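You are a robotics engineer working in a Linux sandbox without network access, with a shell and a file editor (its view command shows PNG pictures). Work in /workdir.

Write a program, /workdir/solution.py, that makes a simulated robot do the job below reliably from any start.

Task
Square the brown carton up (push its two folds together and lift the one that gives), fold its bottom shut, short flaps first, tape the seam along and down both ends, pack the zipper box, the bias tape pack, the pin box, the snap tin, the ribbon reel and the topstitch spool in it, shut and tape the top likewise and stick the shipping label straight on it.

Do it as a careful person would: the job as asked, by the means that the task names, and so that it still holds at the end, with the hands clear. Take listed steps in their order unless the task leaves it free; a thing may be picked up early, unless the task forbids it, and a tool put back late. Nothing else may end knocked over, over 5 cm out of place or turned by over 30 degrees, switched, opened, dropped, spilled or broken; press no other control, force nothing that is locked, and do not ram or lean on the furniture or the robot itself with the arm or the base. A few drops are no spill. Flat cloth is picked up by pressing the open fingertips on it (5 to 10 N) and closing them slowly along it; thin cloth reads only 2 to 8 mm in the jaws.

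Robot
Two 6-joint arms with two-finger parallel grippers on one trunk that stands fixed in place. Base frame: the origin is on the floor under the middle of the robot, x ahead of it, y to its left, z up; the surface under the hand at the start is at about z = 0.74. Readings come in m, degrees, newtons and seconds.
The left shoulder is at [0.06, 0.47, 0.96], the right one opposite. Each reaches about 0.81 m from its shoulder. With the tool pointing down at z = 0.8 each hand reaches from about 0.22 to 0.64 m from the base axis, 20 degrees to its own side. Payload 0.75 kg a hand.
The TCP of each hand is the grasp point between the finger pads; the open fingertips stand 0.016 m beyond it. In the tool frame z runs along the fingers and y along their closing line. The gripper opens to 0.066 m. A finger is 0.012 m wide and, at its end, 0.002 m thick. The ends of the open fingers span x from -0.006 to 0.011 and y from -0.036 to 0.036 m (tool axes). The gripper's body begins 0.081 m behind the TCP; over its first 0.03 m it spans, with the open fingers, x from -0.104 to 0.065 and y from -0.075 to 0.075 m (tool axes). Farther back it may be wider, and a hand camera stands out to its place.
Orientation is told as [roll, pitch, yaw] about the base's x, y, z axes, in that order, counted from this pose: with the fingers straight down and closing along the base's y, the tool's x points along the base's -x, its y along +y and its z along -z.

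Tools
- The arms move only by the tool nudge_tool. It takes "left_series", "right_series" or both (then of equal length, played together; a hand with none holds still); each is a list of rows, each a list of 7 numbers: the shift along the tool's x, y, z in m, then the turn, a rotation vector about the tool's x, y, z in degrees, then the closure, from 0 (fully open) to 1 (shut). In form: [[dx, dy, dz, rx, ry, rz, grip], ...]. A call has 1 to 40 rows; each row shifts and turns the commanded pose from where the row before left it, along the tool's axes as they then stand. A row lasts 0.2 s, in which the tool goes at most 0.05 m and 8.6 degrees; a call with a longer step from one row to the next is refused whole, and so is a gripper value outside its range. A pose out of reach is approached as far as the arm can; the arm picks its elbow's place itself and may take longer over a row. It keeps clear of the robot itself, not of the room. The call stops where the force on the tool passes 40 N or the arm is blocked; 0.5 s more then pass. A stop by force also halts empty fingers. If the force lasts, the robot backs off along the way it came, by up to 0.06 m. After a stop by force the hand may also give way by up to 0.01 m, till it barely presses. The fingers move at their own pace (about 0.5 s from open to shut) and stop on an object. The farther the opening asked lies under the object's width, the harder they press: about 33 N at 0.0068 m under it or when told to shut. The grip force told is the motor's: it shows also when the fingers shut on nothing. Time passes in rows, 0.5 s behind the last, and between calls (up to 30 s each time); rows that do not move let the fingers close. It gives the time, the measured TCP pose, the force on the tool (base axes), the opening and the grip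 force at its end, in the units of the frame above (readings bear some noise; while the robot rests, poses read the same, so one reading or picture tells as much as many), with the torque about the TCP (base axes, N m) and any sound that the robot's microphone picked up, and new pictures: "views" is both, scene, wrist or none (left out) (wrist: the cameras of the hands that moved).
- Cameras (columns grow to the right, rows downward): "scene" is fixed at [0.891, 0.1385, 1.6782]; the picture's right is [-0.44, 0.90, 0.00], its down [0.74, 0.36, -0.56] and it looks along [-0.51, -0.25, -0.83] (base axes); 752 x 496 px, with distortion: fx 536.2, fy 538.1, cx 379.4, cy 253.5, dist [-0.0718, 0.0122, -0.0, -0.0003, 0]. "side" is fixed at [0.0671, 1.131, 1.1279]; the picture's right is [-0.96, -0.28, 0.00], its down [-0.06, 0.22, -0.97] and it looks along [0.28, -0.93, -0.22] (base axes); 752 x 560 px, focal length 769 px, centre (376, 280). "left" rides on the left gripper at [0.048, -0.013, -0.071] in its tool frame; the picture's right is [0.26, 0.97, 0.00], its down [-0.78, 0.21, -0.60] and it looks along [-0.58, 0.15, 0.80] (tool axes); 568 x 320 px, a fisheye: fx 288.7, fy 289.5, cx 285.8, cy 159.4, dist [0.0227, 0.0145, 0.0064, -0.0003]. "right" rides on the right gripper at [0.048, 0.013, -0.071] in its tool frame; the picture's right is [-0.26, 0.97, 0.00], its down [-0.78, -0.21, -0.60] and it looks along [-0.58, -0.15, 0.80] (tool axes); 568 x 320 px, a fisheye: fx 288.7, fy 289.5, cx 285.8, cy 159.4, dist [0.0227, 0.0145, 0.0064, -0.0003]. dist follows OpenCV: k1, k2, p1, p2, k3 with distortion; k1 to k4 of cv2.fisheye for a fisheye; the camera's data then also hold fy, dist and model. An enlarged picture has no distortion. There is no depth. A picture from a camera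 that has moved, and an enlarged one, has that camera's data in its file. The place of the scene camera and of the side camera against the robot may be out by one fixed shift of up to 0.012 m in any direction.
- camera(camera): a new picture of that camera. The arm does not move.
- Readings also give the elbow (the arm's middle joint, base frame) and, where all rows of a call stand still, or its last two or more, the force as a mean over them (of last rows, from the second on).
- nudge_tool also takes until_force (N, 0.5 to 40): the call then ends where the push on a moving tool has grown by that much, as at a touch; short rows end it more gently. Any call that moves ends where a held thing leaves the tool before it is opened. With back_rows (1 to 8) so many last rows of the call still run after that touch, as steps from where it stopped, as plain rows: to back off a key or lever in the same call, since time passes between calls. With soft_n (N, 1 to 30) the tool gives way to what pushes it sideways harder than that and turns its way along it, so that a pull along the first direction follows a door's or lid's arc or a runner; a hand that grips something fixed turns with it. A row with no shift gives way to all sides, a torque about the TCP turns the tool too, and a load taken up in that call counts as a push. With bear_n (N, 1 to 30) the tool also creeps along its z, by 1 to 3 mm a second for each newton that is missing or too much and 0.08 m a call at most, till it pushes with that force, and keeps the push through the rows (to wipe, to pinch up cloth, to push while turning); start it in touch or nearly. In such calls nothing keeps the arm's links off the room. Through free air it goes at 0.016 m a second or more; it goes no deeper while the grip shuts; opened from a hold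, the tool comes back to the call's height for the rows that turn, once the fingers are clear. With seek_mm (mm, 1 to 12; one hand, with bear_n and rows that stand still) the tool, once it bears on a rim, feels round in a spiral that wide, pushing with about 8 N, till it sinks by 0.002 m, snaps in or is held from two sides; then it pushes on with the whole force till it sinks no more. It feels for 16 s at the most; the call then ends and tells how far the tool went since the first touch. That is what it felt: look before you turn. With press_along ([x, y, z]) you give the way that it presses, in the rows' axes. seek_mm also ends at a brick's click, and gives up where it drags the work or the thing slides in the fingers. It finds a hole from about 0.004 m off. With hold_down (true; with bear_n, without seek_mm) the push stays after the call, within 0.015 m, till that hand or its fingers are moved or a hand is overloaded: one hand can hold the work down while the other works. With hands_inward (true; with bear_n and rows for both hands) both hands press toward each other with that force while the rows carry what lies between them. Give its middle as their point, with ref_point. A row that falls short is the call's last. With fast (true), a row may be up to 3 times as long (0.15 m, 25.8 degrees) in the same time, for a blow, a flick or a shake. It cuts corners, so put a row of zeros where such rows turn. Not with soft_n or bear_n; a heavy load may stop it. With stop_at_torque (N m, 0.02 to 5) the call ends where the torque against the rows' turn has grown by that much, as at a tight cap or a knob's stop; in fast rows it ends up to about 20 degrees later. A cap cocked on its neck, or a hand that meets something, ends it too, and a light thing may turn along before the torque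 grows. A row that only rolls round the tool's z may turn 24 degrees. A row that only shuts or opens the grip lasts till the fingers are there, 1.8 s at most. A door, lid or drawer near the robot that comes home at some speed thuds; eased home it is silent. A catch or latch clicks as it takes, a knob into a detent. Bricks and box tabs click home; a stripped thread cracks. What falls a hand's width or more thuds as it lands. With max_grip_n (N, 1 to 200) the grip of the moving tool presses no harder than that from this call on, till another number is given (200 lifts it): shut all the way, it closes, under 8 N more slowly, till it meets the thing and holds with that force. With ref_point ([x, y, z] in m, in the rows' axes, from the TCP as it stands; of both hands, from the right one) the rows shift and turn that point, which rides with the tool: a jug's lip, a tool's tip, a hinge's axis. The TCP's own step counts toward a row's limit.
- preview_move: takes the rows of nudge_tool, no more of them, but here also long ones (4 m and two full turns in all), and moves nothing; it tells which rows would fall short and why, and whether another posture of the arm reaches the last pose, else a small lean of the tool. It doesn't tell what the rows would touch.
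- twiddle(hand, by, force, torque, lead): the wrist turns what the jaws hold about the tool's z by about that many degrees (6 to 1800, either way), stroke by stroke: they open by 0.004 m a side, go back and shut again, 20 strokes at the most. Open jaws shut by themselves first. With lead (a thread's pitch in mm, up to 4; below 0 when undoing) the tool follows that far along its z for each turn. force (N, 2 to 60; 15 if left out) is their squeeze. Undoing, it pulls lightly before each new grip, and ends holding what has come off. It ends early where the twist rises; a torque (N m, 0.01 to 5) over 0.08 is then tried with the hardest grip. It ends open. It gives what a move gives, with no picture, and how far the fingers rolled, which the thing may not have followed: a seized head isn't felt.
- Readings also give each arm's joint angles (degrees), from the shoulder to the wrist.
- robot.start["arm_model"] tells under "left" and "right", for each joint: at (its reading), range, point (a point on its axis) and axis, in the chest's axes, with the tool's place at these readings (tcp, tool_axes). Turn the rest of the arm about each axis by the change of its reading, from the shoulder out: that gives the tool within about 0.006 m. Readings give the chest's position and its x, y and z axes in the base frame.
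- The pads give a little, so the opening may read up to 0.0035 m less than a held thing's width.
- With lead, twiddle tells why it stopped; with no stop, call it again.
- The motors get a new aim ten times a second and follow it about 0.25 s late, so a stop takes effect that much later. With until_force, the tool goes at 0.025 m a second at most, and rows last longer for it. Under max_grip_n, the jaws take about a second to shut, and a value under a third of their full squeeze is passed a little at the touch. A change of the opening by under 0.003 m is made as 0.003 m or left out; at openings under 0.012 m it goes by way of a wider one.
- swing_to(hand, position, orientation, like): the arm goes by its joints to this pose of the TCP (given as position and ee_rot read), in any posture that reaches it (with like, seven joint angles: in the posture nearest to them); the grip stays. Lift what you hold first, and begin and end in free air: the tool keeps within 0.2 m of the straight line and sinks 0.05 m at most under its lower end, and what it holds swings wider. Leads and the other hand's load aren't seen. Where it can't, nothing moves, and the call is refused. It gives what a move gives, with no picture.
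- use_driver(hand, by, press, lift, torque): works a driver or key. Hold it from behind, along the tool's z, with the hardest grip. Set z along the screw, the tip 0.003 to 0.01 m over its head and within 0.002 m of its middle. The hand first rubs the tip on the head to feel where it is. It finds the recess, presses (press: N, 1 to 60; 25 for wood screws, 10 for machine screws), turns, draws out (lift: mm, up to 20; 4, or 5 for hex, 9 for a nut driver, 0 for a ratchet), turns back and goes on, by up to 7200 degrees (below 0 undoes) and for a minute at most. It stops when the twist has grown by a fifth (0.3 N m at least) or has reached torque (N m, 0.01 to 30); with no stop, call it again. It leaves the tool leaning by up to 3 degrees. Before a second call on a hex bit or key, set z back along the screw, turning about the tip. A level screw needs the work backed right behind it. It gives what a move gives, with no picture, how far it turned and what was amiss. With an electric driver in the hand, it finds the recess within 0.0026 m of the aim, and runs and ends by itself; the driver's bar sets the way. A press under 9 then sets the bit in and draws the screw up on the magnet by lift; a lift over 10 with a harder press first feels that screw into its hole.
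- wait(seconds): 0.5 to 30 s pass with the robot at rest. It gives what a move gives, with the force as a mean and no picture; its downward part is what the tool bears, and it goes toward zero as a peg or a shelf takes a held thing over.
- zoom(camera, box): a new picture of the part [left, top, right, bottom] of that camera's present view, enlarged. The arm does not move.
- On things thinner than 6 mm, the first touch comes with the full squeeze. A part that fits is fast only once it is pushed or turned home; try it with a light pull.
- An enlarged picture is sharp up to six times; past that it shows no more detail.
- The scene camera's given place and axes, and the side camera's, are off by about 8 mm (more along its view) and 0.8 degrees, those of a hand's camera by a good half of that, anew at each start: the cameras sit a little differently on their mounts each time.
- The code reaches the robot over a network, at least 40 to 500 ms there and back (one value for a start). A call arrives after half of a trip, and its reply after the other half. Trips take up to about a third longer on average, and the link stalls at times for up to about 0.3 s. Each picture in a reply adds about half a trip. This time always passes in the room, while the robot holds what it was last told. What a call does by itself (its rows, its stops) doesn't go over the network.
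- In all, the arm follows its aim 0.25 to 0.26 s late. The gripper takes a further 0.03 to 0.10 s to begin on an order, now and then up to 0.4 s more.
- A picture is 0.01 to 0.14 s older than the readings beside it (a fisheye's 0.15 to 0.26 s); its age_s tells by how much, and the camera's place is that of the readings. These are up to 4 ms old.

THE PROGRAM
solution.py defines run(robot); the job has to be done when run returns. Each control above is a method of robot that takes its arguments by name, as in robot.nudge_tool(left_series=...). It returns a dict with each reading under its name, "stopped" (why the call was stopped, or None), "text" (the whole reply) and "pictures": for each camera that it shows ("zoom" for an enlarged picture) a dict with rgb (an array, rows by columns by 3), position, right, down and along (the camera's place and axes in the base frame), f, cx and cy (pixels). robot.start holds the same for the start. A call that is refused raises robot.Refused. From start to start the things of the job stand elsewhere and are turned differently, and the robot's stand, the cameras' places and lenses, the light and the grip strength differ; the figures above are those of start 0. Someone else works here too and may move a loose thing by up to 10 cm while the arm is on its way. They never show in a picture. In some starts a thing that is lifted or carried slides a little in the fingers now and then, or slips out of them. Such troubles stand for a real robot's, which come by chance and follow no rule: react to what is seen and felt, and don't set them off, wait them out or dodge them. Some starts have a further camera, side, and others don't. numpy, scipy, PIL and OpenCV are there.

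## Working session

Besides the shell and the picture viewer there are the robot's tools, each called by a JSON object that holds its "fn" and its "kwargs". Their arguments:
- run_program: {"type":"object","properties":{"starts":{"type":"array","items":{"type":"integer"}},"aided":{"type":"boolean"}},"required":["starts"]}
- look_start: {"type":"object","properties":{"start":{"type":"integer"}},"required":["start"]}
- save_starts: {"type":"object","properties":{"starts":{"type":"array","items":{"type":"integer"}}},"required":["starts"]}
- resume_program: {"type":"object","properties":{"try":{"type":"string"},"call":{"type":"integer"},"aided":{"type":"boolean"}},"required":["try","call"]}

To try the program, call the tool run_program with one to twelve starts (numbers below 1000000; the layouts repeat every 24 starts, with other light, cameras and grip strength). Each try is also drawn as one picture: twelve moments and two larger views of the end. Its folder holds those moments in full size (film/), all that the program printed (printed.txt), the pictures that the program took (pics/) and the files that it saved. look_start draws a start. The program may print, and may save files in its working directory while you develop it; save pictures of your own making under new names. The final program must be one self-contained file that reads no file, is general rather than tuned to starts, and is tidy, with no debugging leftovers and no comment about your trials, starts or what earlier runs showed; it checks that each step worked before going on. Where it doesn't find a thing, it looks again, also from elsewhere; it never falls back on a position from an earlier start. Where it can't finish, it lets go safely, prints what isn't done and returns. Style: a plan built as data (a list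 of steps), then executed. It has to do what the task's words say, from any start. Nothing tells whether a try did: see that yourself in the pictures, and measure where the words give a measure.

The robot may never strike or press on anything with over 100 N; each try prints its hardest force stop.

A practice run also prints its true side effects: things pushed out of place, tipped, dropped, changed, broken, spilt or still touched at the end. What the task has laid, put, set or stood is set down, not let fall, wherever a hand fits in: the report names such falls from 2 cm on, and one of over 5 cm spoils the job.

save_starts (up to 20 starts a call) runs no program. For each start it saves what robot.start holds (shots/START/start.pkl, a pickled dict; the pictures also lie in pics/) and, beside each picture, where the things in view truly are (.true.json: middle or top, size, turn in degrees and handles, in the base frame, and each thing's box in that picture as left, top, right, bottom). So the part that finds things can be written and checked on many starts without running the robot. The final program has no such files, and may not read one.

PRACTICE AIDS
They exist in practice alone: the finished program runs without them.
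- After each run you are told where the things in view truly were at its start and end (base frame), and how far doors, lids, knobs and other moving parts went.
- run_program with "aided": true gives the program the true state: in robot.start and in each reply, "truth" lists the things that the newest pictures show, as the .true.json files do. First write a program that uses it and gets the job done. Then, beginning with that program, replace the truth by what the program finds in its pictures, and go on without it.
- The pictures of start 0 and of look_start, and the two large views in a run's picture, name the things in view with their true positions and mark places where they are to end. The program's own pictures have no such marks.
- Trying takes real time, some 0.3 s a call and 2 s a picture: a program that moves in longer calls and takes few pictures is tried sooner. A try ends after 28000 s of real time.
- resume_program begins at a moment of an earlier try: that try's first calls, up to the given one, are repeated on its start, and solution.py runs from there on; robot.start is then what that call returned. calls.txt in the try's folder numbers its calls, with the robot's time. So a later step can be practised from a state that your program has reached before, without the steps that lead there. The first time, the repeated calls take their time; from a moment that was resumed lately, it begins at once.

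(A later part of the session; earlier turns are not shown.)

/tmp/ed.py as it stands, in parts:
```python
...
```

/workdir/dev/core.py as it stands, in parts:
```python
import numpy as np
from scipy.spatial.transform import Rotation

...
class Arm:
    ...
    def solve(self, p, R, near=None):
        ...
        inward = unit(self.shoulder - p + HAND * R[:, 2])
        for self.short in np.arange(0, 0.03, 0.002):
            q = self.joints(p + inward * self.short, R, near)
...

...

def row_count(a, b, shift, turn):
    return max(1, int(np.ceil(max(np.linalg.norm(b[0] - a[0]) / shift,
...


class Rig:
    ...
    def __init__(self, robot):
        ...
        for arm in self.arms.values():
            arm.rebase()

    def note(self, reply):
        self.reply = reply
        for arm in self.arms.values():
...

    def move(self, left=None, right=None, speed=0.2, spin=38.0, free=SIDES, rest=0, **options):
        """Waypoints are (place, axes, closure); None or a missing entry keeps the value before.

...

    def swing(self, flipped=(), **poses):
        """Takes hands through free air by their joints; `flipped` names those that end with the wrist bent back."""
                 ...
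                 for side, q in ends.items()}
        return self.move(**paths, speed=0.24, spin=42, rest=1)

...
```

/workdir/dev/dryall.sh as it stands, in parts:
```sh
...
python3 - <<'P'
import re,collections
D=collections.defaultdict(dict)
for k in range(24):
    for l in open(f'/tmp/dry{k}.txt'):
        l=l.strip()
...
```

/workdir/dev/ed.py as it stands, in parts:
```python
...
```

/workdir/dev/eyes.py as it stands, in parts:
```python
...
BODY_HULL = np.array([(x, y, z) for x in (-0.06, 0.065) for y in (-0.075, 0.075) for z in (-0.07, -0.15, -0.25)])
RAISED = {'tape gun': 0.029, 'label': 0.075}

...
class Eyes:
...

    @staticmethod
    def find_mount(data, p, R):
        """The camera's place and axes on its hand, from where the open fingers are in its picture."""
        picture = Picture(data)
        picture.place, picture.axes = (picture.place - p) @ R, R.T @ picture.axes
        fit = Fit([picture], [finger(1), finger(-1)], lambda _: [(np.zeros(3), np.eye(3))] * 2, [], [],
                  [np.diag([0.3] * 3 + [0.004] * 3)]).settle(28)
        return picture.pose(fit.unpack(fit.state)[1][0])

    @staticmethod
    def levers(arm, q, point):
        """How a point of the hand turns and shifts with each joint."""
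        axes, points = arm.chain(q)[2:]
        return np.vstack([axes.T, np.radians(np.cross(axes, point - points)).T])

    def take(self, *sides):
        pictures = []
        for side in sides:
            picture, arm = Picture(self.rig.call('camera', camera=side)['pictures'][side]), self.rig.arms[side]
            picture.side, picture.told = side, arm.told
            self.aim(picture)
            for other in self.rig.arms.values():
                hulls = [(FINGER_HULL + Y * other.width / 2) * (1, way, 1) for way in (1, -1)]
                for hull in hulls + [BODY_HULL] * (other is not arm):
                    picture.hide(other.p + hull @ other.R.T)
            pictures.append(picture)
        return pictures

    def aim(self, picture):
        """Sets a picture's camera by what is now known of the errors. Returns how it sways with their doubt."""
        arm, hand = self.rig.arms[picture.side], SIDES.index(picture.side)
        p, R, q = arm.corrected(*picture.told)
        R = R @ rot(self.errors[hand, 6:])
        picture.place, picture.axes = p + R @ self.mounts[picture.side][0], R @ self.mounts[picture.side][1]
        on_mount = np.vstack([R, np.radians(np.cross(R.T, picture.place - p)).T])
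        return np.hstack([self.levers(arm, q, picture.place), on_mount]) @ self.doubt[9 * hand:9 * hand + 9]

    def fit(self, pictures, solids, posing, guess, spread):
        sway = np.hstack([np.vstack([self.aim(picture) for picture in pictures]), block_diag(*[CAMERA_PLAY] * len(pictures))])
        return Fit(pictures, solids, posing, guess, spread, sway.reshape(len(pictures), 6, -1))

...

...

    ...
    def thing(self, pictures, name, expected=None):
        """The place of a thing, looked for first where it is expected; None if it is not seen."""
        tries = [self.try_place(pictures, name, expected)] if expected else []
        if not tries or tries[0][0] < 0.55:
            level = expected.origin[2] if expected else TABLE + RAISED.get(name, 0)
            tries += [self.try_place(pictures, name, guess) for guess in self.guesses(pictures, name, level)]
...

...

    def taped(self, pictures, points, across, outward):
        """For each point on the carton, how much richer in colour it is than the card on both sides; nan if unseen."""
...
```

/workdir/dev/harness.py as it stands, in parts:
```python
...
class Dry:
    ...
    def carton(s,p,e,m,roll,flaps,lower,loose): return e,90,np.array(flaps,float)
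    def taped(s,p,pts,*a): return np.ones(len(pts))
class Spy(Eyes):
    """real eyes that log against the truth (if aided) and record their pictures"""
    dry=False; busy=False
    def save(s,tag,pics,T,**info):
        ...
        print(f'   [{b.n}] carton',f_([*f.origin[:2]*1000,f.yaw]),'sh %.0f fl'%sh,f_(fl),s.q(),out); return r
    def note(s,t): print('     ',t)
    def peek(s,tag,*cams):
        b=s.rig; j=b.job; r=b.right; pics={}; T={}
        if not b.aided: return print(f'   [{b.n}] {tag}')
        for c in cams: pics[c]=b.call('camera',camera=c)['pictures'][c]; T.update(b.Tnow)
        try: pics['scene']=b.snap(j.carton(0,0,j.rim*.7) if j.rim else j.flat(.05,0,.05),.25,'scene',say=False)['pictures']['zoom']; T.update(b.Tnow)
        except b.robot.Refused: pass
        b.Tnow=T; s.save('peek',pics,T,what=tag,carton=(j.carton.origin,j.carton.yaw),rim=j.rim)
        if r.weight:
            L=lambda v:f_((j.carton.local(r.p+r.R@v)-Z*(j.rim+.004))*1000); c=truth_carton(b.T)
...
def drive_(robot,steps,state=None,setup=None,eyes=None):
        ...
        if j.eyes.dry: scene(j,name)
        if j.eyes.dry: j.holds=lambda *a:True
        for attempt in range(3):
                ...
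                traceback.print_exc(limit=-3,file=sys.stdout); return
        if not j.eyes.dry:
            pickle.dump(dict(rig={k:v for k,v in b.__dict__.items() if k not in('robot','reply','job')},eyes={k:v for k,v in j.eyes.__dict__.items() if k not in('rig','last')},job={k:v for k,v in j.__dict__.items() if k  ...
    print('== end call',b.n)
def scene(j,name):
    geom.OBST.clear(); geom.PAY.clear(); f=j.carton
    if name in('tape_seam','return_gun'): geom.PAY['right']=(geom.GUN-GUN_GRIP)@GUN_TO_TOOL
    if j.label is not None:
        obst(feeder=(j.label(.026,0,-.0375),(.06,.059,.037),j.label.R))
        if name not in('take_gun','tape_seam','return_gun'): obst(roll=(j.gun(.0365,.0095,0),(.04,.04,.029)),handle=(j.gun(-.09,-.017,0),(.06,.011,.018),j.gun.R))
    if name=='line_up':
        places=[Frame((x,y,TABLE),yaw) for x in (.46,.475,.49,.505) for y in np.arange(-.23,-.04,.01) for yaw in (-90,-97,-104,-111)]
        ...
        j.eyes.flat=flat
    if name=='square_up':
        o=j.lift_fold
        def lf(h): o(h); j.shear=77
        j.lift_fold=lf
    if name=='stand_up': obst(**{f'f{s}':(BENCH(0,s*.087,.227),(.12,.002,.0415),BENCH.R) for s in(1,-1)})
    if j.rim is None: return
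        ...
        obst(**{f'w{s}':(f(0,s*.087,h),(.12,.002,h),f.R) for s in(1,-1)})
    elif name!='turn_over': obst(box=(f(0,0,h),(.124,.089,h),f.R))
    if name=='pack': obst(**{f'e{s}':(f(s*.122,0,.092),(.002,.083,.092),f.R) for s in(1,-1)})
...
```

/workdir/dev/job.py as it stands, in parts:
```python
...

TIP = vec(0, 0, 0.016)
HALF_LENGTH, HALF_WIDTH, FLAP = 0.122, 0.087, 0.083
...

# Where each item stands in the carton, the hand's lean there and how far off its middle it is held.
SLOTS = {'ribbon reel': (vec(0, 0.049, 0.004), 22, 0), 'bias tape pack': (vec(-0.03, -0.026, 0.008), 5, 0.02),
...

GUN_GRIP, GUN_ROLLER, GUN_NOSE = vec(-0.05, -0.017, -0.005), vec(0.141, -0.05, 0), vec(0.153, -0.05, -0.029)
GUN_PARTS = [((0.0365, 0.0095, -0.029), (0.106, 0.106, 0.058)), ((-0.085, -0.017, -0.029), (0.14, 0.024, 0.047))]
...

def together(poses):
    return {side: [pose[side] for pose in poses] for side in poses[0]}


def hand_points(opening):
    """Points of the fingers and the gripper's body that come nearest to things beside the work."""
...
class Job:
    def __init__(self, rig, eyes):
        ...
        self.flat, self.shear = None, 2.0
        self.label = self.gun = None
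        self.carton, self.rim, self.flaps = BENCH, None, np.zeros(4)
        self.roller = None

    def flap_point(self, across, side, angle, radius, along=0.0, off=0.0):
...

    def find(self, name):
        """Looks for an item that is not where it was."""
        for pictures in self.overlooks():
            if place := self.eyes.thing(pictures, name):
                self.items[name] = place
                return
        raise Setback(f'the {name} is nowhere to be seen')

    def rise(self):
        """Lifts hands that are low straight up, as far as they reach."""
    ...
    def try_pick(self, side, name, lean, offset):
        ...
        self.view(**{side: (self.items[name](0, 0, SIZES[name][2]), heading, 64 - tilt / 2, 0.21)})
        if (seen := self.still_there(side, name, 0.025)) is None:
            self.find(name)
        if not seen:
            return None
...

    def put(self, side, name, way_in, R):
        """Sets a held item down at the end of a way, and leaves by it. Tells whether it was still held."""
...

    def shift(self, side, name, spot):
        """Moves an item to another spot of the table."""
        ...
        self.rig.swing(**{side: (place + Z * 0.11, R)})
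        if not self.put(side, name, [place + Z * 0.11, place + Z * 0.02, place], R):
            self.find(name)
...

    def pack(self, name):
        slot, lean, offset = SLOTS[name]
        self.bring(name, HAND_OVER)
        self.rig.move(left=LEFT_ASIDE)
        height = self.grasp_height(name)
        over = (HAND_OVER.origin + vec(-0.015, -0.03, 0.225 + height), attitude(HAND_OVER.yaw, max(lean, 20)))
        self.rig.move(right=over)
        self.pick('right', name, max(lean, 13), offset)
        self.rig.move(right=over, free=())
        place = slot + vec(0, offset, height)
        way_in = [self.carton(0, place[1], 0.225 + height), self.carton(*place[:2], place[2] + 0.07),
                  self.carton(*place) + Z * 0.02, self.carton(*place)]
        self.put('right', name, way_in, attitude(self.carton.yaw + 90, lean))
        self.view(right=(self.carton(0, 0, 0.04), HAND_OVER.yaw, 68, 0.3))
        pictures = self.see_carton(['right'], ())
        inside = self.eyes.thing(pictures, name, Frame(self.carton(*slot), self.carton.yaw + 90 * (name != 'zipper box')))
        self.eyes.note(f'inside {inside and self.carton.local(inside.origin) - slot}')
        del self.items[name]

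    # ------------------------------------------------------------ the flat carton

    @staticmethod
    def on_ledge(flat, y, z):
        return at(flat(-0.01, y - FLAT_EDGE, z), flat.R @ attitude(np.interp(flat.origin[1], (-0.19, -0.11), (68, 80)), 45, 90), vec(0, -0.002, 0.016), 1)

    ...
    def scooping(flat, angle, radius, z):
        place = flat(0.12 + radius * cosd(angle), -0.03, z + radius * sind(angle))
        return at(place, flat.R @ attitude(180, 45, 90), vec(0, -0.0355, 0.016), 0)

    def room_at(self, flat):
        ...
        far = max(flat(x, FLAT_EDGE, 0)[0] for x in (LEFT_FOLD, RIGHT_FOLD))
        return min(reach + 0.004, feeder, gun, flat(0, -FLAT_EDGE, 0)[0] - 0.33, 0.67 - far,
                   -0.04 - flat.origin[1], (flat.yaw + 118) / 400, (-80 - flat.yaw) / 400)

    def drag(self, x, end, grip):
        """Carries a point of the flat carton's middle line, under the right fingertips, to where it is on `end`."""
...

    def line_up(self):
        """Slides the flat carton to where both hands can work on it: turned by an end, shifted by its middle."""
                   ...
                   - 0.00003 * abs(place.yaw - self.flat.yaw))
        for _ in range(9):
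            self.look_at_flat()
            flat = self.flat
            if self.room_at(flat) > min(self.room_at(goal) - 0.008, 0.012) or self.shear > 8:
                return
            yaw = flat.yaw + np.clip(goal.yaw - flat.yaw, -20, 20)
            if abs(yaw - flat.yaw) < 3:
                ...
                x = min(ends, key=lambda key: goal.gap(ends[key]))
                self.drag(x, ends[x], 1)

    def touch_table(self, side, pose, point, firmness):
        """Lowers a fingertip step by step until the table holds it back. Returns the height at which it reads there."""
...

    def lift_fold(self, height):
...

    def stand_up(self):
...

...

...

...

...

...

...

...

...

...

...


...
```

View /tmp/m.png

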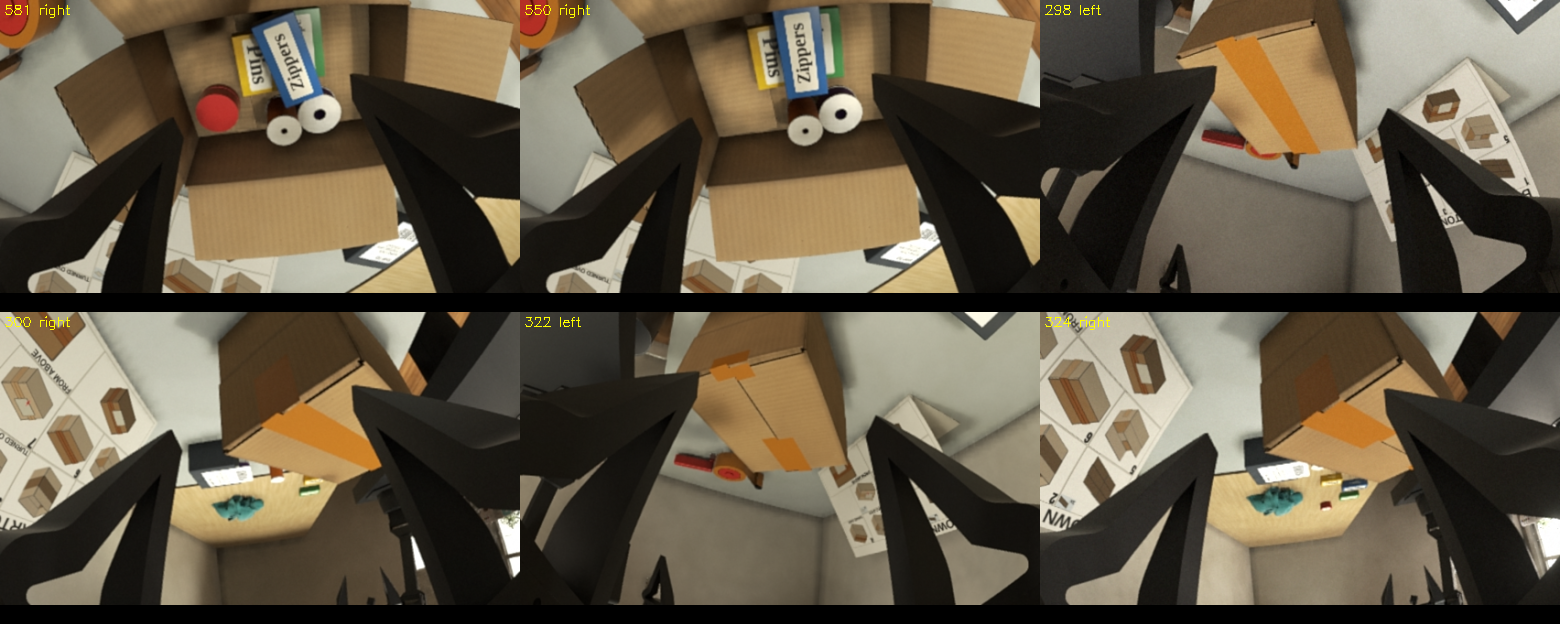

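```bash
cd /workdir/dev; cp -r /workdir/dev /tmp/dev_bak_074; python3 - <<'E'
from ed import ed
ed('core.py',
"import numpy as np\n","import re\n\nimport numpy as np\n",
"np.arange(0, 0.03, 0.002)","np.arange(0, 0.09, 0.002)",
("    def move(self, left=None","    def swing("),'''    def move(self, left=None, right=None, **options):
        """Waypoints are (place, axes, closure); None or a missing entry keeps the value before."""
        paths = {side: path if isinstance(path, list) else [path]
                 for side, path in zip(SIDES, (left, right)) if path is not None}
        for _ in range(6):
            paths = paths and self.follow(paths, **options)

    def follow(self, paths, speed=0.2, spin=38.0, free=SIDES, rest=0, **options):
        """`free` names the hands that end in free air. Returns what is left of the paths if the jaws ran empty."""
        rows, marks = {side: [] for side in paths}, []
        played = next(iter(rows.values()))
        for index in range(max(map(len, paths.values()))):
            starts, ends = {}, {}
            for side, path in paths.items():
                arm = self.arms[side]
                p, R, grip = (*path[min(index, len(path) - 1)], None, None)[:3]
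                starts[side], arm.grip = arm.goal, arm.grip if grip is None else float(grip)
                ends[side] = (arm.goal[0] if p is None else p, arm.goal[1] if R is None else R, arm.grip)
            count = max(row_count(starts[side], ends[side], speed * 0.2, spin * 0.2) for side in paths)
            for step in range(1, count + 1):
                self.add_rows(rows, {side: self.arms[side].command(*between(starts[side], ends[side], step / count))
                                     for side in paths})
            marks.append((len(played), ends))
        for _ in range(rest):
            self.add_rows(rows, {side: self.arms[side].aim for side in paths})
        for first in range(0, len(played), CALL_ROWS):
            series = {side + '_series': rows[side][first:first + CALL_ROWS] for side in paths}
            self.note(self.call('nudge_tool', views='none', **series, **options))
            if stopped := self.reply['stopped']:
                break
        for side in paths:
            arm = self.arms[side]
            if stopped or side in free:
                arm.rebase()
            if stopped:
                arm.aim = arm.told[:2]
            arm.sent = arm.aim
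        if stopped and 'left the tool' in stopped:
            done = first + int((re.findall(r'row (\\d+)', stopped) or [CALL_ROWS])[0])
            return together([ends for count, ends in marks if count >= done] or [marks[-1][1]])
        if stopped and 'until_force' not in options:
            raise Setback(stopped)
        return None

    def regain(self):
        """Forgets moves that were planned but not made."""
        for arm in self.arms.values():
            arm.rebase()
            arm.aim = arm.sent

''',
"""            arm.rebase()

    def note(""","""            arm.rebase()
            arm.sent = arm.aim

    def note(""",
"        return self.move(**paths, speed=0.24","        self.move(**paths, speed=0.24",
"def row_count(","""def together(poses):
    return {side: [pose[side] for pose in poses] for side in poses[0]}


def row_count(""")
ed('eyes.py',
"""        tries = [self.try_place(pictures, name, expected)] if expected else []
""","""        tries = [self.try_place(pictures, name, expected)] if expected else []
        tries = [(sureness + 0.1 * (place.gap(expected) < 0.004), place) for sureness, place in tries]
""",
"RAISED = {","STUCK_LABEL = [box(0.114, 0.092, 0.0004, 'white')]\nRAISED = {",
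"    def taped(",'''    def stuck_label(self, pictures, expected):
        """The place of the label on the carton; None if it is not there."""
        fit = self.fit(pictures, STUCK_LABEL, lambda numbers: [(vec(*numbers[:2], expected.origin[2]), rot(Z * numbers[2]))],
                       (*expected.origin[:2], expected.yaw), (0.015, 0.015, 10)).settle(30)
        self.last = fit
        return Frame((*fit.numbers[:2], expected.origin[2]), fit.numbers[2]) if fit.quality()[0] > 0.5 else None

    def taped(''')
ed('job.py',
("# Where each item stands","GUN_GRIP, GUN_ROLLER"),'''# Where each item stands in the carton, clear of the short flaps' swing; the hand's lean there; how far off its middle
# it is held; and how far it is slid toward the robot at the end, pushing its neighbour along.
SLOTS = {'pin box': (vec(0.033, -0.029, 0.007), 5, 0.023, 0), 'snap tin': (vec(0.028, 0.022, 0.007), 14, 0, 0.02),
         'ribbon reel': (vec(-0.025, 0.051, 0.007), 22, 0, 0), 'bias tape pack': (vec(-0.028, -0.026, 0.007), 5, 0.02, 0),
         'zipper box': (vec(-0.014, -0.029, 0.031), 6, 0.018, 0), 'topstitch spool': (vec(-0.013, 0.053, 0.035), 18, 0, 0)}

''',
("def together(poses)","def hand_points"),"",
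"        self.label = self.gun = None\n","        self.label = self.gun = self.gun_home = None\n",
"        self.roller = None\n","        self.roller, self.aside = GUN_TO_TOOL.T @ (GUN_ROLLER - GUN_GRIP), 0.0\n",
("    def find(self, name)","    def rise("),'''    def find(self, name):
        """Looks for an item that is not where it was; tells whether it is on a table."""
        for pictures in self.overlooks():
            if place := self.eyes.thing(pictures, name):
                self.items[name] = place
                return not (self.rim and beyond(self.carton.local(place.origin), 0, HALF_LENGTH, HALF_WIDTH) < 0)
        return False

''',
"""        if (seen := self.still_there(side, name, 0.025)) is None:
            self.find(name)
""","""        if (seen := self.still_there(side, name, 0.025)) is None and not self.find(name):
            raise Setback(f'the {name} is nowhere to be seen')
""",
("    def put(self, side","    def shift("),'''    def put(self, side, way_in, R):
        """Sets a held item down at the end of a way, and leaves by it. Tells whether it was still held."""
        arm, way = self.rig.arms[side], [(place, R) for place in way_in]
        self.rig.move(**{side: way[:-2]}, speed=0.15)
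        self.rig.move(**{side: [way[-2], (way_in[-1] - Z * 0.002, R)]}, speed=0.06, free=())
        held = arm.width > 0.012
        self.eyes.note(f'put {arm.width:.4f} lag {(arm.p - arm.goal[0])[2]:.4f}')
        self.rig.move(**{side: (None, None, closure(arm.width + 0.009) if held else 1)}, rest=3, free=())
        self.rig.move(**{side: [(way_in[-1] + Z * 0.03, R)] + way[-3::-1]}, speed=0.12)
        return held

''',
"self.put(side, name, [place + Z * 0.11, place + Z * 0.02, place], R)","self.put(side, [place + Z * 0.11, place + Z * 0.035, place + Z * 0.01, place], R)",
("    def pack(self, name)","    # ------------------------------------------------------------ the flat"),'''    def pack(self, name):
        slot, lean, offset, slide = SLOTS[name]
        self.bring(name, HAND_OVER)
        self.rig.move(left=LEFT_ASIDE)
        height = self.grasp_height(name)
        over = (HAND_OVER.origin + vec(-0.015, -0.03, 0.225 + height), attitude(HAND_OVER.yaw, max(lean, 20)))
        self.rig.move(right=over)
        self.pick('right', name, max(lean, 13), offset)
        self.rig.move(right=over, free=())
        place = slot + vec(0, offset, height)
        way_in = [self.carton(0, place[1], 0.225 + height), self.carton(*place + vec(0, slide, 0.048)),
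                  self.carton(*place + vec(0, slide, 0.004)), self.carton(*place)]
        self.put('right', way_in, attitude(self.carton.yaw + 90, lean))
        self.view(right=(self.carton(0, 0, 0.04), HAND_OVER.yaw, 68, 0.3))
        pictures = self.see_carton(['right'], ())
        inside = self.eyes.thing(pictures, name, Frame(self.carton(*slot), self.carton.yaw + 90))
        if not (inside and inside.gap(self.carton) < 0.1) and self.find(name):
            raise Setback(f'the {name} is not in the carton')
        del self.items[name]

''',
("        return at(flat(-0.01, y - FLAT_EDGE","    @staticmethod\n    def scooping"),'''        R = flat.R @ attitude(np.interp(flat.origin[1], (-0.19, -0.11), (68, 80)), 40, 90)
        return at(flat(-0.02, y - FLAT_EDGE, z), R, SHUT_BLADE, 1)

''',
"flat.R @ attitude(180, 45, 90), vec(0, -0.0355, 0.016), 0)","flat.R @ attitude(180, 45, 90), OPEN_BLADE, 0)",
"TIP = vec(0, 0, 0.016)","TIP, SHUT_BLADE, OPEN_BLADE = vec(0, 0, 0.016), vec(0, -0.002, 0.016), vec(0, -0.0355, 0.016)",
"""        return min(reach + 0.004, feeder, gun, flat(0, -FLAT_EDGE, 0)[0] - 0.33, 0.67 - far,
""","""        place, R, _ = self.on_ledge(flat, -0.017, 0)
        return min(reach + 0.004, feeder, gun, flat(0, -FLAT_EDGE, 0)[0] - 0.33, (place - HAND * R[:, 2])[0] - 0.245, 0.67 - far,
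""",
("    def drag(self","    def line_up("),'''    def pressing(self, flat, x, grip, lift=0.0):
        """The right fingertips on a point of the flat carton's middle line, or over it."""
        place = flat(x, 0, 0.011 if grip == 0 else 0.008)
        out = (place - self.right.shoulder)[:2]
        reach = np.linalg.norm(out)
        R = attitude(np.degrees(np.arctan2(out[1], out[0])), np.interp(reach, (0.45, 0.72), (10, 35)))
        return at(place + Z * (lift or -np.interp(reach, (0.35, 0.6), (0.004, 0.012))), R, TIP, grip)

    def drag(self, x, end, grip):
        """Carries a point of the flat carton to where it is on `end`."""
        self.rig.move(right=[self.pressing(self.flat, x, grip, lift) for lift in (0.08, 0.02)])
        self.rig.move(right=[self.pressing(self.flat.toward(end, share), x, grip) for share in np.linspace(0, 1, 5)],
                      speed=0.05, rest=1, free=())
        self.rig.move(right=self.pressing(end, x, grip, 0.06), speed=0.08)
        self.flat = end

''',
"""        for _ in range(9):
            self.look_at_flat()
            flat = self.flat
            if self.room_at(flat) > min(self.room_at(goal) - 0.008, 0.012) or self.shear > 8:
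                return
""","""        for count in range(10):
            self.look_at_flat()
            flat = self.flat
            if self.room_at(flat) > min(self.room_at(goal) - 0.008, 0.006) - 0.001 * count or self.shear > 8:
                return
""",
"""                self.drag(x, ends[x], 1)
""","""                self.drag(x, ends[x], 1)
        raise Setback('the flat carton does not slide to its place')
""",
("    def lift_fold(self","    def stand_up("),'''    def hold_ledge(self, height):
        """The left fingertips slip over the edge of the lower long flap at this height, and press it on the table.

        Returns how much higher than that flap they came down; None if they hold it."""
        def rest_height():
            return (self.left.p + self.left.R @ SHUT_BLADE)[2] - TABLE - floor

        rig, flat, steadied = self.rig, self.flat, self.shear < 10
        rig.swing(left=self.on_ledge(flat, -0.017, 0.1), right=self.pressing(flat, 0.11, 1, 0.2 - 0.12 * steadied))
        if steadied:
            rig.move(right=self.pressing(flat, 0.11, 1, 0.02))
            rig.move(right=self.pressing(flat, 0.11, 1), speed=0.05, free=())
        floor = self.touch_table('left', lambda z: self.on_ledge(flat, -0.017, z), SHUT_BLADE, 0.007)
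        before = self.on_ledge(flat, -0.017, floor + height)
        rig.move(left=before, speed=0.04)
        rig.settle(left=before[:2], within=0.0012)
        rig.move(left=[self.on_ledge(flat, y, floor + z) for y, z in ((0.01, height), (0.013, 0), (0.013, -0.006))],
                 speed=0.03, free=())
        miss = rest_height() - 0.004
        self.eyes.peek(f'floor {floor:.4f} height {height:.4f} landed {rest_height():.4f}')
        if abs(miss) < 0.003:
            rig.move(left=self.on_ledge(flat, 0.013, floor - 0.018), speed=0.03, free=())
        else:
            self.leave_ledge(flat)
        rig.move(right=self.pressing(flat, 0.11, 1, 0.2 - 0.11 * steadied), speed=0.12)
        return None if abs(miss) < 0.003 else miss

    def leave_ledge(self, flat):
        height = (self.left.p + self.left.R @ SHUT_BLADE)[2] - TABLE
        self.rig.move(left=[self.on_ledge(flat, y, height + z) for y, z in ((0.012, 0.004), (-0.025, 0.012))], speed=0.05)
        self.rig.move(left=self.on_ledge(flat, -0.04, 0.16))

    def lift_fold(self):
        """Lifts the right fold and swings it far over, so that the tube springs back to nearly square."""
        def arc(*angles):
            return [self.scooping(flat, angle, np.interp(angle, (0, 40), (0.156, 0.15)), level) for angle in angles]

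        rig, flat, held_at = self.rig, self.flat, self.left.p[2]
        angle = max(0, self.shear - 10)
        rig.swing(right=self.scooping(flat, angle, 0.192, 0.1))
        level = 0 if angle else self.touch_table('right', lambda z: self.scooping(flat, 0, 0.192, z), OPEN_BLADE, 0.003)
        rig.move(right=[self.scooping(flat, angle, 0.192, level)] + arc(angle), speed=0.05, free=())
        for top, speed in ((angle + 14, 0.05), (angle + 40, 0.1), (142, 0.12)):
            rig.move(right=arc(*np.arange(top, angle, -7)[::-1]), speed=speed, free=())
            self.eyes.peek(f'lifted {top} left {self.left.p[2] - held_at:.4f}')
            angle = top
            if not -0.0025 < self.left.p[2] - held_at < 0.006:
                break
        lowest = angle / 4
        rig.move(right=arc(*np.linspace(angle, lowest, 9)), speed=0.12)
        rig.move(right=[self.scooping(flat, lowest, 0.2, 0.005), self.scooping(flat, 35, 0.21, 0.14)], speed=0.15)
        self.leave_ledge(flat)

    def square_up(self):
        self.line_up()
        self.push_folds()
        height = 0.004
        for _ in range(8):
            self.line_up()
            if self.shear > 66:
                return
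            if miss := self.hold_ledge(height + 0.003 * (self.shear > 10)):
                height = np.clip(height - 0.002 * np.sign(miss), 0, 0.009)
            else:
                self.lift_fold()
        raise Setback('the carton is not squared up')

    def pinch(self, *sides):
        """Shuts the jaws on a flap."""
        self.rig.move(**{side: (None, None, 1) for side in sides}, rest=4, free=(), max_grip_n=FULL_GRIP)
        self.eyes.peek('pinched')
        if not all(0.001 < self.rig.arms[side].width < 0.007 for side in sides):
            raise Setback('the jaws missed a flap')

''',
"""        rig = self.rig
        start = Frame(self.flat(0.099""","""        rig = self.rig
        self.look_at_flat()
        start = Frame(self.flat(0.099""",
"""        self.eyes.peek('flaps', *SIDES)
""","",
"""        rig.move(**holding(start, 0, 1), rest=4, free=(), max_grip_n=FULL_GRIP)
        self.eyes.peek('pinched')
""","""        self.pinch(*SIDES)
""",
("        self.rig.move(**together([poses(angle) for angle in (-10, 20)])","        self.rig.move(**together([poses(angle) for angle in (90, 65"),
"""        self.rig.move(**together([poses(angle) for angle in (-10, 20, 45, 70, 90, 115)]), speed=0.1, free=())
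""",
("        for first in range(4):","        self.eyes.peek('shut')"),"""        self.rig.move(right=closing, speed=0.02, rest=3, free=(), max_grip_n=FULL_GRIP)
""",
"""        rig = self.rig
        spread = max(0""","""        rig = self.rig
        self.crease_short_flaps()
        spread = max(0""",
("    def crease_short_flaps(self)","    def fold_long_flaps"),'''    def crease_short_flaps(self):
        """Creases the short flaps until they stay down by themselves."""
        for narrowest in (0.018, 0.012, 0.008, 0.008):
            if self.flaps[list(SHORT)].min() < 85:
                self.rig.move(left=(vec(0.3, 0.24, 1.05), attitude(-50, 25)))
                for flap, end in zip(SHORT, (1, -1)):
                    if self.flaps[flap] < 85:
                        self.crease(end, narrowest)
                        self.flaps[flap] = 90
                self.look_at_carton()
        if self.flaps[list(SHORT)].min() < 80:
            raise Setback('the short flaps do not stay down')

''',
"        self.crease_short_flaps()\n        spread","        spread",
"""        rig.move(right=[hold(0.02 * bool(spread) - HALF_WIDTH, 0.06, 0.5), hold(-HALF_WIDTH, 0.058, 1)],
                 speed=0.04, rest=3, free=())
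""","""        rig.move(right=[hold(0.02 * bool(spread) - HALF_WIDTH, 0.06, 0.5), hold(-HALF_WIDTH, 0.058, 0.8)], speed=0.04, free=())
        self.pinch('right')
""",
"        self.eyes.peek('pinched', 'left')\n","",
"""        self.eyes.peek('both held', *SIDES)
""","""        self.eyes.peek('both held')
""",
"""        R = far(90)[1]
        rig.move(left=[far(90, -0.004), at(self.carton(-0.04, 0, self.rim + 0.009), R, TIP, 0)],
                 speed=0.05, rest=2, free=())
        rig.move(left=at(self.carton(-0.04, 0, self.rim - 0.02), R, TIP, 0), speed=0.05, free=())
""","""        rig.move(left=[far(90, -0.004), self.on_seam(0.009)], speed=0.05, rest=2, free=())
        rig.move(left=self.on_seam(-0.02), speed=0.05, free=())
""",
"    def fold_long_flaps(self):",'''    def on_seam(self, height):
        """The left hand's open fingertips on both long flaps."""
        return at(self.carton(-0.04, 0, self.rim + height), self.carton.R @ attitude(-13, 40), TIP, 0)

    def fold_long_flaps(self):''',
("    def turn_over(self)","    def astride("),'''    @staticmethod
    def rolled(place, roll, point, R, grip, lift=0.0):
        """A pose that is fixed to the carton, given from its middle when bottom up, as the carton is rolled over."""
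        B = place.R @ rot(X * roll)
        middle = place(0, 0, lift + 0.0945 * abs(cosd(roll)) + 0.089 * abs(sind(roll)))
        return middle + B @ point, B @ R, grip

    def lay_on_side(self):
        """The left hand rolls the carton on its side by the end of a long top flap, which the right one backs."""
        def holding(place, roll, x, grip, lift=0.0):
            return self.rolled(place, roll, vec(x, 0.09, -0.0495), attitude(0, 60), grip, lift)

        def backing(gap, lift=0.0):
            return at(self.carton(HALF_LENGTH + 0.004 + gap, 0.06, 0.088 + lift), self.carton.R @ attitude(152, 45, 90), TIP, 1)

        rig = self.rig
        self.look_at_carton(())
        start = self.carton
        rig.swing(['left'], left=holding(start, 0, -0.2, 0.25, 0.15), right=backing(0.04, 0.15))
        rig.move(left=holding(start, 0, -0.17, 0.25, 0.02), right=backing(0.03))
        rig.move(left=holding(start, 0, -0.15, 0.25), right=backing(-0.004), speed=0.06, free=('left',))
        rig.move(left=holding(start, 0, -0.098, 0.25), right=backing(-0.012), speed=0.04, free=())
        self.pinch('left')
        rig.move(right=[backing(0.04), backing(0.06, 0.15), (vec(0.45, -0.42, 1.02), attitude(40, 30))])
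        rig.move(left=[holding(start.toward(BENCH, share), 90 * share, -0.11, 1, 0.004 * min(1, 8 * share, 8 - 8 * share))
                       for share in np.linspace(0, 1, 13)[1:]], speed=0.1, spin=25, rest=2, free=())
        rig.move(left=(None, None, 0.6), rest=2, free=())
        rig.move(left=holding(BENCH, 90, -0.17, 0.6), speed=0.08)
        rig.move(left=(self.left.p + vec(-0.04, 0.1, 0.06),))

    def set_upright(self):
        """The left hand rolls the carton on its bottom by the free edge of the upper long flap."""
        def holding(place, roll, back, grip, lift=0.0):
            return self.rolled(place, roll, vec(-0.07 - back, HALF_WIDTH, -0.075 - back), rot(X * 180) @ attitude(0, 45),
                               grip, lift)

        rig = self.rig
        self.view(left=(BENCH(0, -0.02, 0.12), -62, 42, 0.41), right=(BENCH(0, -0.02, 0.12), 45, 50, 0.39))
        start = self.eyes.carton(self.eyes.take(*SIDES), BENCH, vec(0, -0.044, 0.089), 90, self.flaps, 0, ())[0]
        rig.swing(left=holding(start, 90, 0.09, 0.4, 0.04))
        rig.move(left=holding(start, 90, 0.04, 0.4))
        rig.move(left=holding(start, 90, 0, 0.4), speed=0.08)
        self.pinch('left')
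        rig.move(left=[holding(start.toward(BENCH, min(1, 3 * share)), 90 + 90 * share ** 1.5, 0, 1, 0.004 * (share < 1))
                       for share in np.linspace(0, 1, 12)[1:]], speed=0.1, spin=25, rest=2, free=())
        rig.move(left=(None, None, 0.6), rest=2, free=())
        rig.move(left=holding(BENCH, 180, 0.06, 0.6), speed=0.08)
        self.carton, self.rim, self.flaps = BENCH, UPRIGHT, vec(0, 0, 0, 10)

''',
"            self.rig.move(right=(None, None, 1), rest=3, free=(), max_grip_n=FULL_GRIP)\n            self.rig.move(right=[self.astride","            self.pinch('right')\n            self.rig.move(right=[self.astride",
"            self.carton = BENCH\n\n","            self.carton = BENCH\n        raise Setback('the carton does not slide to its place')\n\n",
("    def spread_flaps(","    # ------------------------------------------------------------ tape"),'''    def spread_long_flaps(self):
        """Bends the long flaps outward, so that the hand fits into the carton."""
        def hooks(share, off, lift=0.0):
            return {side: at(self.flap_point(True, wall, start - (90 + start) * share, 0.06, -0.01 * wall, off) + Z * lift,
                             self.carton.R @ R, TIP, 1)
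                    for side, wall, start, R in (('left', 1, self.flaps[FAR], attitude(-5, 41)),
                                                 ('right', -1, self.flaps[NEAR], attitude(90, 10, 90)))}

        self.rig.swing(**hooks(0, 0.018, 0.06))
        self.rig.move(**hooks(0, 0.018), speed=0.08)
        self.rig.move(**together([hooks(share, -0.004) for share in np.linspace(0, 1, 6)]), speed=0.08, free=())
        self.rig.move(**together([hooks(share, 0.01) for share in (0.8, 0.55, 0.3)] + [hooks(0.2, 0.01, 0.07)]), speed=0.1)
        self.flaps[list(LONG)] = -46
        self.look_at_carton()
        self.rig.move(left=LEFT_ASIDE)
        if self.flaps[list(LONG)].max() > -35:
            raise Setback('the long flaps do not stay open')

''',
("    def gun_path(self)","    # ------------------------------------------------------------ label"),'''    def gun_path(self, gun):
        """From lying in a place to standing on its nose: turned toward the arm, then rolled up."""
        def nose_down(place, G):
            return vec(place[0], place[1], TABLE + (G @ (GUN_GRIP - GUN_NOSE))[2]), G @ GUN_TO_TOOL

        start, end = gun(*GUN_GRIP), self.right.shoulder + rot(Z * GUN_BEARING) @ X * GUN_REACH
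        turn = 180 + GUN_BEARING - gun.yaw
        turning = [nose_down(start + (end - start) * share - Y * 0.05 * np.sin(np.pi * share),
                             rot(Z * (gun.yaw + share * turn)) @ rot(Y * min(3, 12 * share)))
                   for share in np.linspace(0, 1, 13)]
        rolling = [nose_down(end, rot(Z * (180 + GUN_BEARING)) @ rot(Y * pitch)) for pitch in np.linspace(3, 90, 12)]
        return turning, rolling

    def take_gun(self):
        rig = self.rig
        for _ in range(3):
            self.gun = self.look_at_tool('right', 'tape gun', self.gun, self.gun.yaw, 68, 0.3)
            self.gun_home = self.gun_home or self.gun
            place, R = self.gun(*GUN_GRIP), self.gun.R @ GUN_TO_TOOL
            rig.swing(right=(place + Z * 0.12, R, 0))
            rig.move(right=(place + Z * 0.06, R))
            rig.move(right=(place, R), speed=0.08)
            rig.settle(right=(place, R))
            rig.move(right=(None, None, 1), rest=4, free=(), max_grip_n=FULL_GRIP)
            if self.holds('right', 0.022):
                break
            rig.move(right=(None, None, 0), rest=3)
            rig.move(right=(place + Z * 0.12,))
        else:
            raise Setback('the tape gun could not be gripped')
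        turning, rolling = self.gun_path(self.gun)
        rig.move(right=turning[1:], speed=0.15, free=())
        self.right.weight, self.right.weight_at = 0.6, vec(0.07, -0.02, 0)
        rig.move(right=rolling[1:], speed=0.15, spin=35, free=())
        rig.move(right=(rolling[-1][0] + Z * (self.rim - 0.08),), speed=0.15, free=())
        if not self.holds('right', 0.022):
            raise Setback('the tape gun slipped from the fingers')

    def return_gun(self):
        turning, rolling = self.gun_path(self.gun_home)
        place, R = rolling[-1]
        self.rig.move(right=[(vec(0.43, -0.25, TABLE + self.rim + 0.26),), (place + Z * (self.rim - 0.03), R),
                             (place + Z * 0.02, R)], speed=0.15, free=())
        self.rig.move(right=[(p + Z * 0.002, R) for p, R in rolling[::-1]], speed=0.15, spin=35, free=())
        self.right.weight = 0.0
        self.rig.move(right=turning[-2::-1], speed=0.15, free=())
        self.rig.move(right=(None, None, 0), rest=3, free=())
        self.rig.move(right=(self.right.goal[0] + Z * 0.12,))
        self.gun = self.look_at_tool('right', 'tape gun', self.gun_home, self.gun_home.yaw, 68, 0.3)

    def roll(self, x, z, pitch, y=0.0):
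        """The roller's middle at a place by the carton's top face, the gun pitched forward by an angle."""
        G = self.carton.R @ rot(Y * pitch) @ GUN_UPRIGHT
        return at(self.carton(x, y + self.aside, self.rim + 0.004 + z), G @ GUN_TO_TOOL, self.roller)

    def steer(self, gain, height=None):
        """The left camera tells how far the roller is beside the seam; a share of that is made up from now on."""
        point = self.carton.local(self.right.p + self.right.R @ self.roller)
        guess = vec(point[0] + 0.005, 0, point[2] if height is None else self.rim + height)
        seen = self.eyes.roller(self.eyes.take('left'), self.carton, self.rim, guess,
                                self.carton.R.T @ self.right.R @ GUN_TO_TOOL.T)
        if seen is not None:
            self.aside = np.clip(self.aside - gain * seen[1], -0.025, 0.025)

    def dab_wall(self, end, x, back, heights, pitch):
        """Presses the tape on an end wall at each height; the gun twists in the jaws, so the hand rises as it pushes."""
        deeper = 0.0
        for z in heights:
            self.rig.move(right=[self.roll(x + end * back, z - 0.018, pitch), self.roll(x + end * 0.008, z, pitch)],
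                          speed=0.055, free=())
            for _ in range(3):
                self.rig.move(right=self.roll(x - end * deeper, z, pitch), speed=0.05, rest=1, free=())
                lag = end * (self.carton.local(self.right.p + self.right.R @ self.roller)[0] - x) + deeper
                self.eyes.peek(f'dab {deeper:.3f} {z:.3f} lag {lag:.3f}')
                deeper = np.clip(deeper + np.clip(0, 0.01 - lag, 0.014 - lag), -0.008, 0.016)
                if lag > 0.0085:
                    break
            self.rig.move(right=self.roll(x + end * back, z - 0.01, pitch), speed=0.06, free=())

    def lay_tape(self, drift):
        """Up the far end wall, along the seam and down the near one. `drift` is allowed for where no camera sees."""
        rig, self.aside = self.rig, 0.0
        rig.move(right=[self.roll(0.2, 0.03, 0, -0.08), self.roll(0.13, 0.035, 20), self.roll(0.11, 0.035, 40)],
                 speed=0.12, free=())
        self.steer(0.8)
        rig.move(right=[self.roll(0.155, 0.03, 40), self.roll(0.16, -0.022, 45)], speed=0.12, free=())
        self.dab_wall(1, 0.113, 0.03, (-0.022, -0.007, 0.008, 0.02), 45)
        rig.move(right=[self.roll(0.135, 0.04, 43), self.roll(0.112, 0.04, 42)], speed=0.05, free=())
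        self.steer(0.8)
        rig.move(right=self.roll(0.111, 0, 36), speed=0.04, free=())
        for x, z, pitch in ((0.1, -0.006, 24), (0.08, -0.008, 8), (0.05, -0.009, -5), (0.02, -0.01, -18)):
            rig.move(right=self.roll(x, z, pitch), speed=0.04, free=())
            self.steer(0.7, 0.016)
        R = self.carton.R @ attitude(-47, 50)
        rig.move(left=[self.on_seam(0.045), at(self.carton(-0.04, 0.06, self.rim + 0.045), R, TIP, 1)], speed=0.08)
        rig.move(left=at(self.carton(-0.028, 0.062, self.rim - 0.036), R, TIP, 1), speed=0.05, free=())
        self.aside += drift
        rig.move(right=self.roll(-0.05, -0.016, -26), speed=0.04, free=())
        self.eyes.peek('three quarters')
        rig.move(right=[self.roll(-0.11, -0.018, -30), self.roll(-0.135, -0.016, -34)], speed=0.04, free=())
        self.eyes.peek('end')
        self.aside += 0.004
        rig.move(right=[self.roll(-0.15, -0.005, -46), self.roll(-0.155, 0.004, -60)], speed=0.04, free=())
        self.dab_wall(-1, -0.112, 0.04, (0.016, 0, -0.015, -0.03), -60)
        rig.move(right=[self.roll(-0.17, -0.04, -35), self.roll(-0.18, 0.1, -10)], speed=0.08, free=())
        rig.move(left=[at(self.carton(-0.04, 0.08, self.rim + 0.05), R, TIP, 1), (vec(0.42, 0.25, 1.05), R)], speed=0.15)

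    def bare_spots(self):
        """How many spots of the seam, and of the end walls below it, are seen without tape."""
        pictures = self.look_at_carton(())
        self.view(right=(self.carton(HALF_LENGTH, 0, self.rim - 0.02), self.carton.yaw + 145, 40, 0.26))
        pictures += self.eyes.take('right')
        across = self.carton.R @ Y
        top = self.eyes.taped(pictures, np.array([self.carton(x, 0, self.rim + 0.004) for x in np.linspace(-0.108, 0.108, 12)]),
                              across, Z)
        legs = np.array([self.eyes.taped(pictures, np.array([self.carton(end * 0.124, 0, self.rim - z) for z in (0.012, 0.028, 0.044)]),
                                         across, self.carton.R @ X * end) for end in (1, -1)])
        self.eyes.note(f'tape {top.round(1)} legs {legs[0].round(2)} {legs[1].round(2)}')
        return np.sum(top < 0.2) + np.sum(legs < 0.09)

    def tape(self):
        """Tapes the seam that the left hand holds down, and goes over it again where tape is missing."""
        for count, drift in enumerate((0.003, 0.01, -0.005)):
            if count:
                self.rig.swing(left=self.on_seam(0.05))
                self.rig.move(left=self.on_seam(-0.02), speed=0.05, free=())
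                self.see_carton(['left'], ())
            self.take_gun()
            self.lay_tape(drift)
            self.return_gun()
            if not (bare := self.bare_spots()):
                return
        if bare > 4:
            raise Setback('the tape does not stick')
        print('Not done: the tape has a gap.')

''',
("        rig.move(right=at(top(0, -0.03, 0.1), press, TIP, 1))","('stick_label',)]"),'''        rig.move(right=at(top(0, -0.03, 0.1), press, TIP, 1))

    def check_label(self):
        pictures = self.look_at_carton(())
        label = self.eyes.stuck_label(pictures, Frame(self.carton(0, 0.036, self.rim + 0.004), self.carton.yaw))
        if not label or abs(label.yaw - self.carton.yaw) > 10:
            raise Setback('the label is not straight on the carton')

    # ------------------------------------------------------------ after a setback

    def let_go(self):
        """Puts down what the hands hold and draws them back."""
        self.rig.regain()
        if self.right.weight:
            self.rig.move(right=(self.right.p + Z * 0.08,), speed=0.08, free=())
            self.return_gun()
        for side, arm in self.rig.arms.items():
            if arm.grip == 1 and arm.width > 0.012:
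                self.rig.move(**{side: (vec(*arm.p[:2], TABLE + 0.022),)}, until_force=8)
            if arm.grip == 1:
                self.rig.move(**{side: (None, None, closure(arm.width + 0.02))}, rest=3)
            self.rig.move(**{side: (arm.p - 0.06 * arm.R[:, 2],)}, speed=0.08)
        self.rise()


SHUT_AND_TAPE = [('fold_short_flaps',), ('crease_short_flaps',), ('fold_long_flaps',), ('tape',)]
PLAN = [('survey',), ('clear_table',), ('square_up',), ('stand_up',), *SHUT_AND_TAPE,
        ('lay_on_side',), ('set_upright',), ('centre_carton',), ('spread_long_flaps',),
        *[('pack', name) for name in SLOTS], *SHUT_AND_TAPE, ('stick_label',), ('check_label',)]
#END''',
"#END('stick_label',)]","")
ed('harness.py',
"    def taped(s,p,pts,*a): return np.ones(len(pts))\n","    def taped(s,p,pts,*a): return np.ones(len(pts))\n    def roller(s,*a): return None\n    def stuck_label(s,p,e): return e\n",
"    def note(s,t): print('     ',t)\n","""    def note(s,t): print('     ',t)
    def roller(s,p,c,rim,pt,G):
        b=s.rig; n=Eyes.roller(s,p,c,rim,pt,G); r=b.right; out=''
        if 'red tape gun' in b.Tnow:
            g,Gt=gun_true(b,r.R@GUN_TO_TOOL); tc=truth_carton(b.T); out='true '+f_((Frame((*tc[0][:2],TABLE+rim+.004),b.T['brown carton']['yaw']).local(g+Gt@GUN_ROLLER))*1000)
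        print(f'   [{b.n}] roller guess',f_((pt-Z*(rim+.004))*1000),'seen',f_((s.last.numbers[3:6]-Z*(rim+.004))*1000),'s%.2f aside %d w %.1f'%(s.sure,b.job.aside*1000,r.width*1000),out); return n
    def stuck_label(s,p,e):
        f=Eyes.stuck_label(s,p,e); print('   label',f and diff(f,e),s.q(),s.rig.T.get('shipping label'),s.rig.T['brown carton']['yaw']); return f
""",
("        if j.eyes.dry: j.holds","        if not j.eyes.dry:\n            pickle"),"""        if j.eyes.dry: j.holds=lambda *a:True; j.pinch=lambda *h:b.move(**{x:(None,None,1) for x in h},free=())
        for attempt in range(3):
            try: getattr(j,name)(*args); break
            except Exception as e:
                if not isinstance(e,Setback): traceback.print_exc(limit=-3,file=sys.stdout); return
                print('   SETBACK',b.n,e,[f.lineno for f in traceback.extract_tb(e.__traceback__) if f.filename.endswith('job.py')])
                try: j.let_go()
                except Setback as e2: print('   SETBACK in let_go',e2)
                if attempt==2 or name in('tape','stick_label','check_label') or j.eyes.dry: print('GAVE UP',e); return
""",
"    if name in('tape_seam','return_gun'): geom.PAY['right']=(geom.GUN-GUN_GRIP)@GUN_TO_TOOL\n","",
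"if name not in('take_gun','tape_seam','return_gun')","if name!='tape'",
"    if name=='line_up':","    if name=='square_up':",
("    if name=='square_up':\n        o=j.lift_fold","    if name=='stand_up'"),"""        ol=j.lift_fold
        def lf(): ol(); j.shear=77
        j.lift_fold=lf; oh=j.hold_ledge; j.hold_ledge=lambda h:oh(h) and None
""",
"elif name!='turn_over':","elif name not in('lay_on_side','set_upright'):")
E
cd ..; export OMP_NUM_THREADS=1 OPENBLAS_NUM_THREADS=1; tail -5 dev/job.py; python3 dev/dry.py 20 2>&1 | cut -c1-200; cat dev/dryall.sh
```

```text
SHUT_AND_TAPE = [('fold_short_flaps',), ('crease_short_flaps',), ('fold_long_flaps',), ('tape',)]
PLAN = [('survey',), ('clear_table',), ('square_up',), ('stand_up',), *SHUT_AND_TAPE,
        ('lay_on_side',), ('set_upright',), ('centre_carton',), ('spread_long_flaps',),
        *[('pack', name) for name in SLOTS], *SHUT_AND_TAPE, ('stick_label',), ('check_label',)]

== survey [] call 0 t=0
== clear_table [] call 4 t=15
== square_up [] call 40 t=84
   goal [ 0.49 -0.19  0.74] -111 room 0.009 from [ 0.432 -0.118  0.74 ] -82.0 -0.104
   near [463, 418] l.rail/table=4@6/7
== stand_up [] call 90 t=178
   near [4, 498] r.tip/f-1=-1@18/28
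   near [4, 500] r.d405/f1=3@7/14 hands=3@7/14
== fold_short_flaps [] call 100 t=204
   near [4, 520] l.d405/f1=2@10/11 r.d405/f1=5@10/11
== crease_short_flaps [] call 106 t=235
== fold_long_flaps [] call 118 t=261
   near [4, 593] hands=17@8/10 l.cube/box=-2@9/10
   near [4, 594] hands=17@0/3
   near [4, 602] l.cube/box=5@0/8
== tape [] call 133 t=294
   near [828, 794] hands=5@3/11
== lay_on_side [] call 206 t=463
   short (633,) right 10
== set_upright [] call 217 t=494
== centre_carton [] call 225 t=521
== spread_long_flaps [] call 226 t=526
== pack ['pin box'] call 232 t=547
== pack ['snap tin'] call 258 t=602
== pack ['ribbon reel'] call 284 t=655
== pack ['bias tape pack'] call 310 t=706
== pack ['zipper box'] call 336 t=760
== pack ['topstitch spool'] call 363 t=817
== fold_short_flaps [] call 389 t=869
== crease_short_flaps [] call 395 t=896
== fold_long_flaps [] call 407 t=921
   near [4, 593] hands=17@8/10 l.cube/box=-2@9/10
   near [4, 594] hands=17@0/3
   near [4, 602] l.cube/box=3@0/8
== tape [] call 423 t=957
   near [828, 794] hands=4@3/11
== stick_label [] call 496 t=1125
== check_label [] call 516 t=1179
== end call 518
dry ok, t=1189
cd /workdir; seq 0 23 | xargs -P2 -I{} sh -c 'python3 dev/dry.py {} > /tmp/dry{}.txt 2>&1'
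python3 - <<'P'
import re,collections
D=collections.defaultdict(dict)
for k in range(24):
    for l in open(f'/tmp/dry{k}.txt'):
        l=l.strip()
        if l.startswith('near'):
            w=re.match(r'near (\[.*?\])',l).group(1)
            for key,v in re.findall(r'(\S+)=(-?\d+)@',l):
                if int(v)<(12 if key=='hands' else 1): D[w+key][k]=min(int(v),D[w+key].get(k,99))
        elif l.startswith('short'):
            a,v=l.rsplit(' ',1)
            if int(v)>5: D[a][k]=int(v)
        elif l.startswith(('core.Setback','DRY')) or 'Error' in l: D[l[:24]][k]=l[24:90]
        elif l.startswith('goal'): D['goal'][k]=' '.join(l.split('from')[0].replace('0.74','').replace('[','').replace(']','').replace('room','').split()[1:])
for key,v in D.items(): print(key,' '.join(f'{k}:{x}' for k,x in list(v.items())[:24 if key=='goal' else 6]),len(v))
P
```

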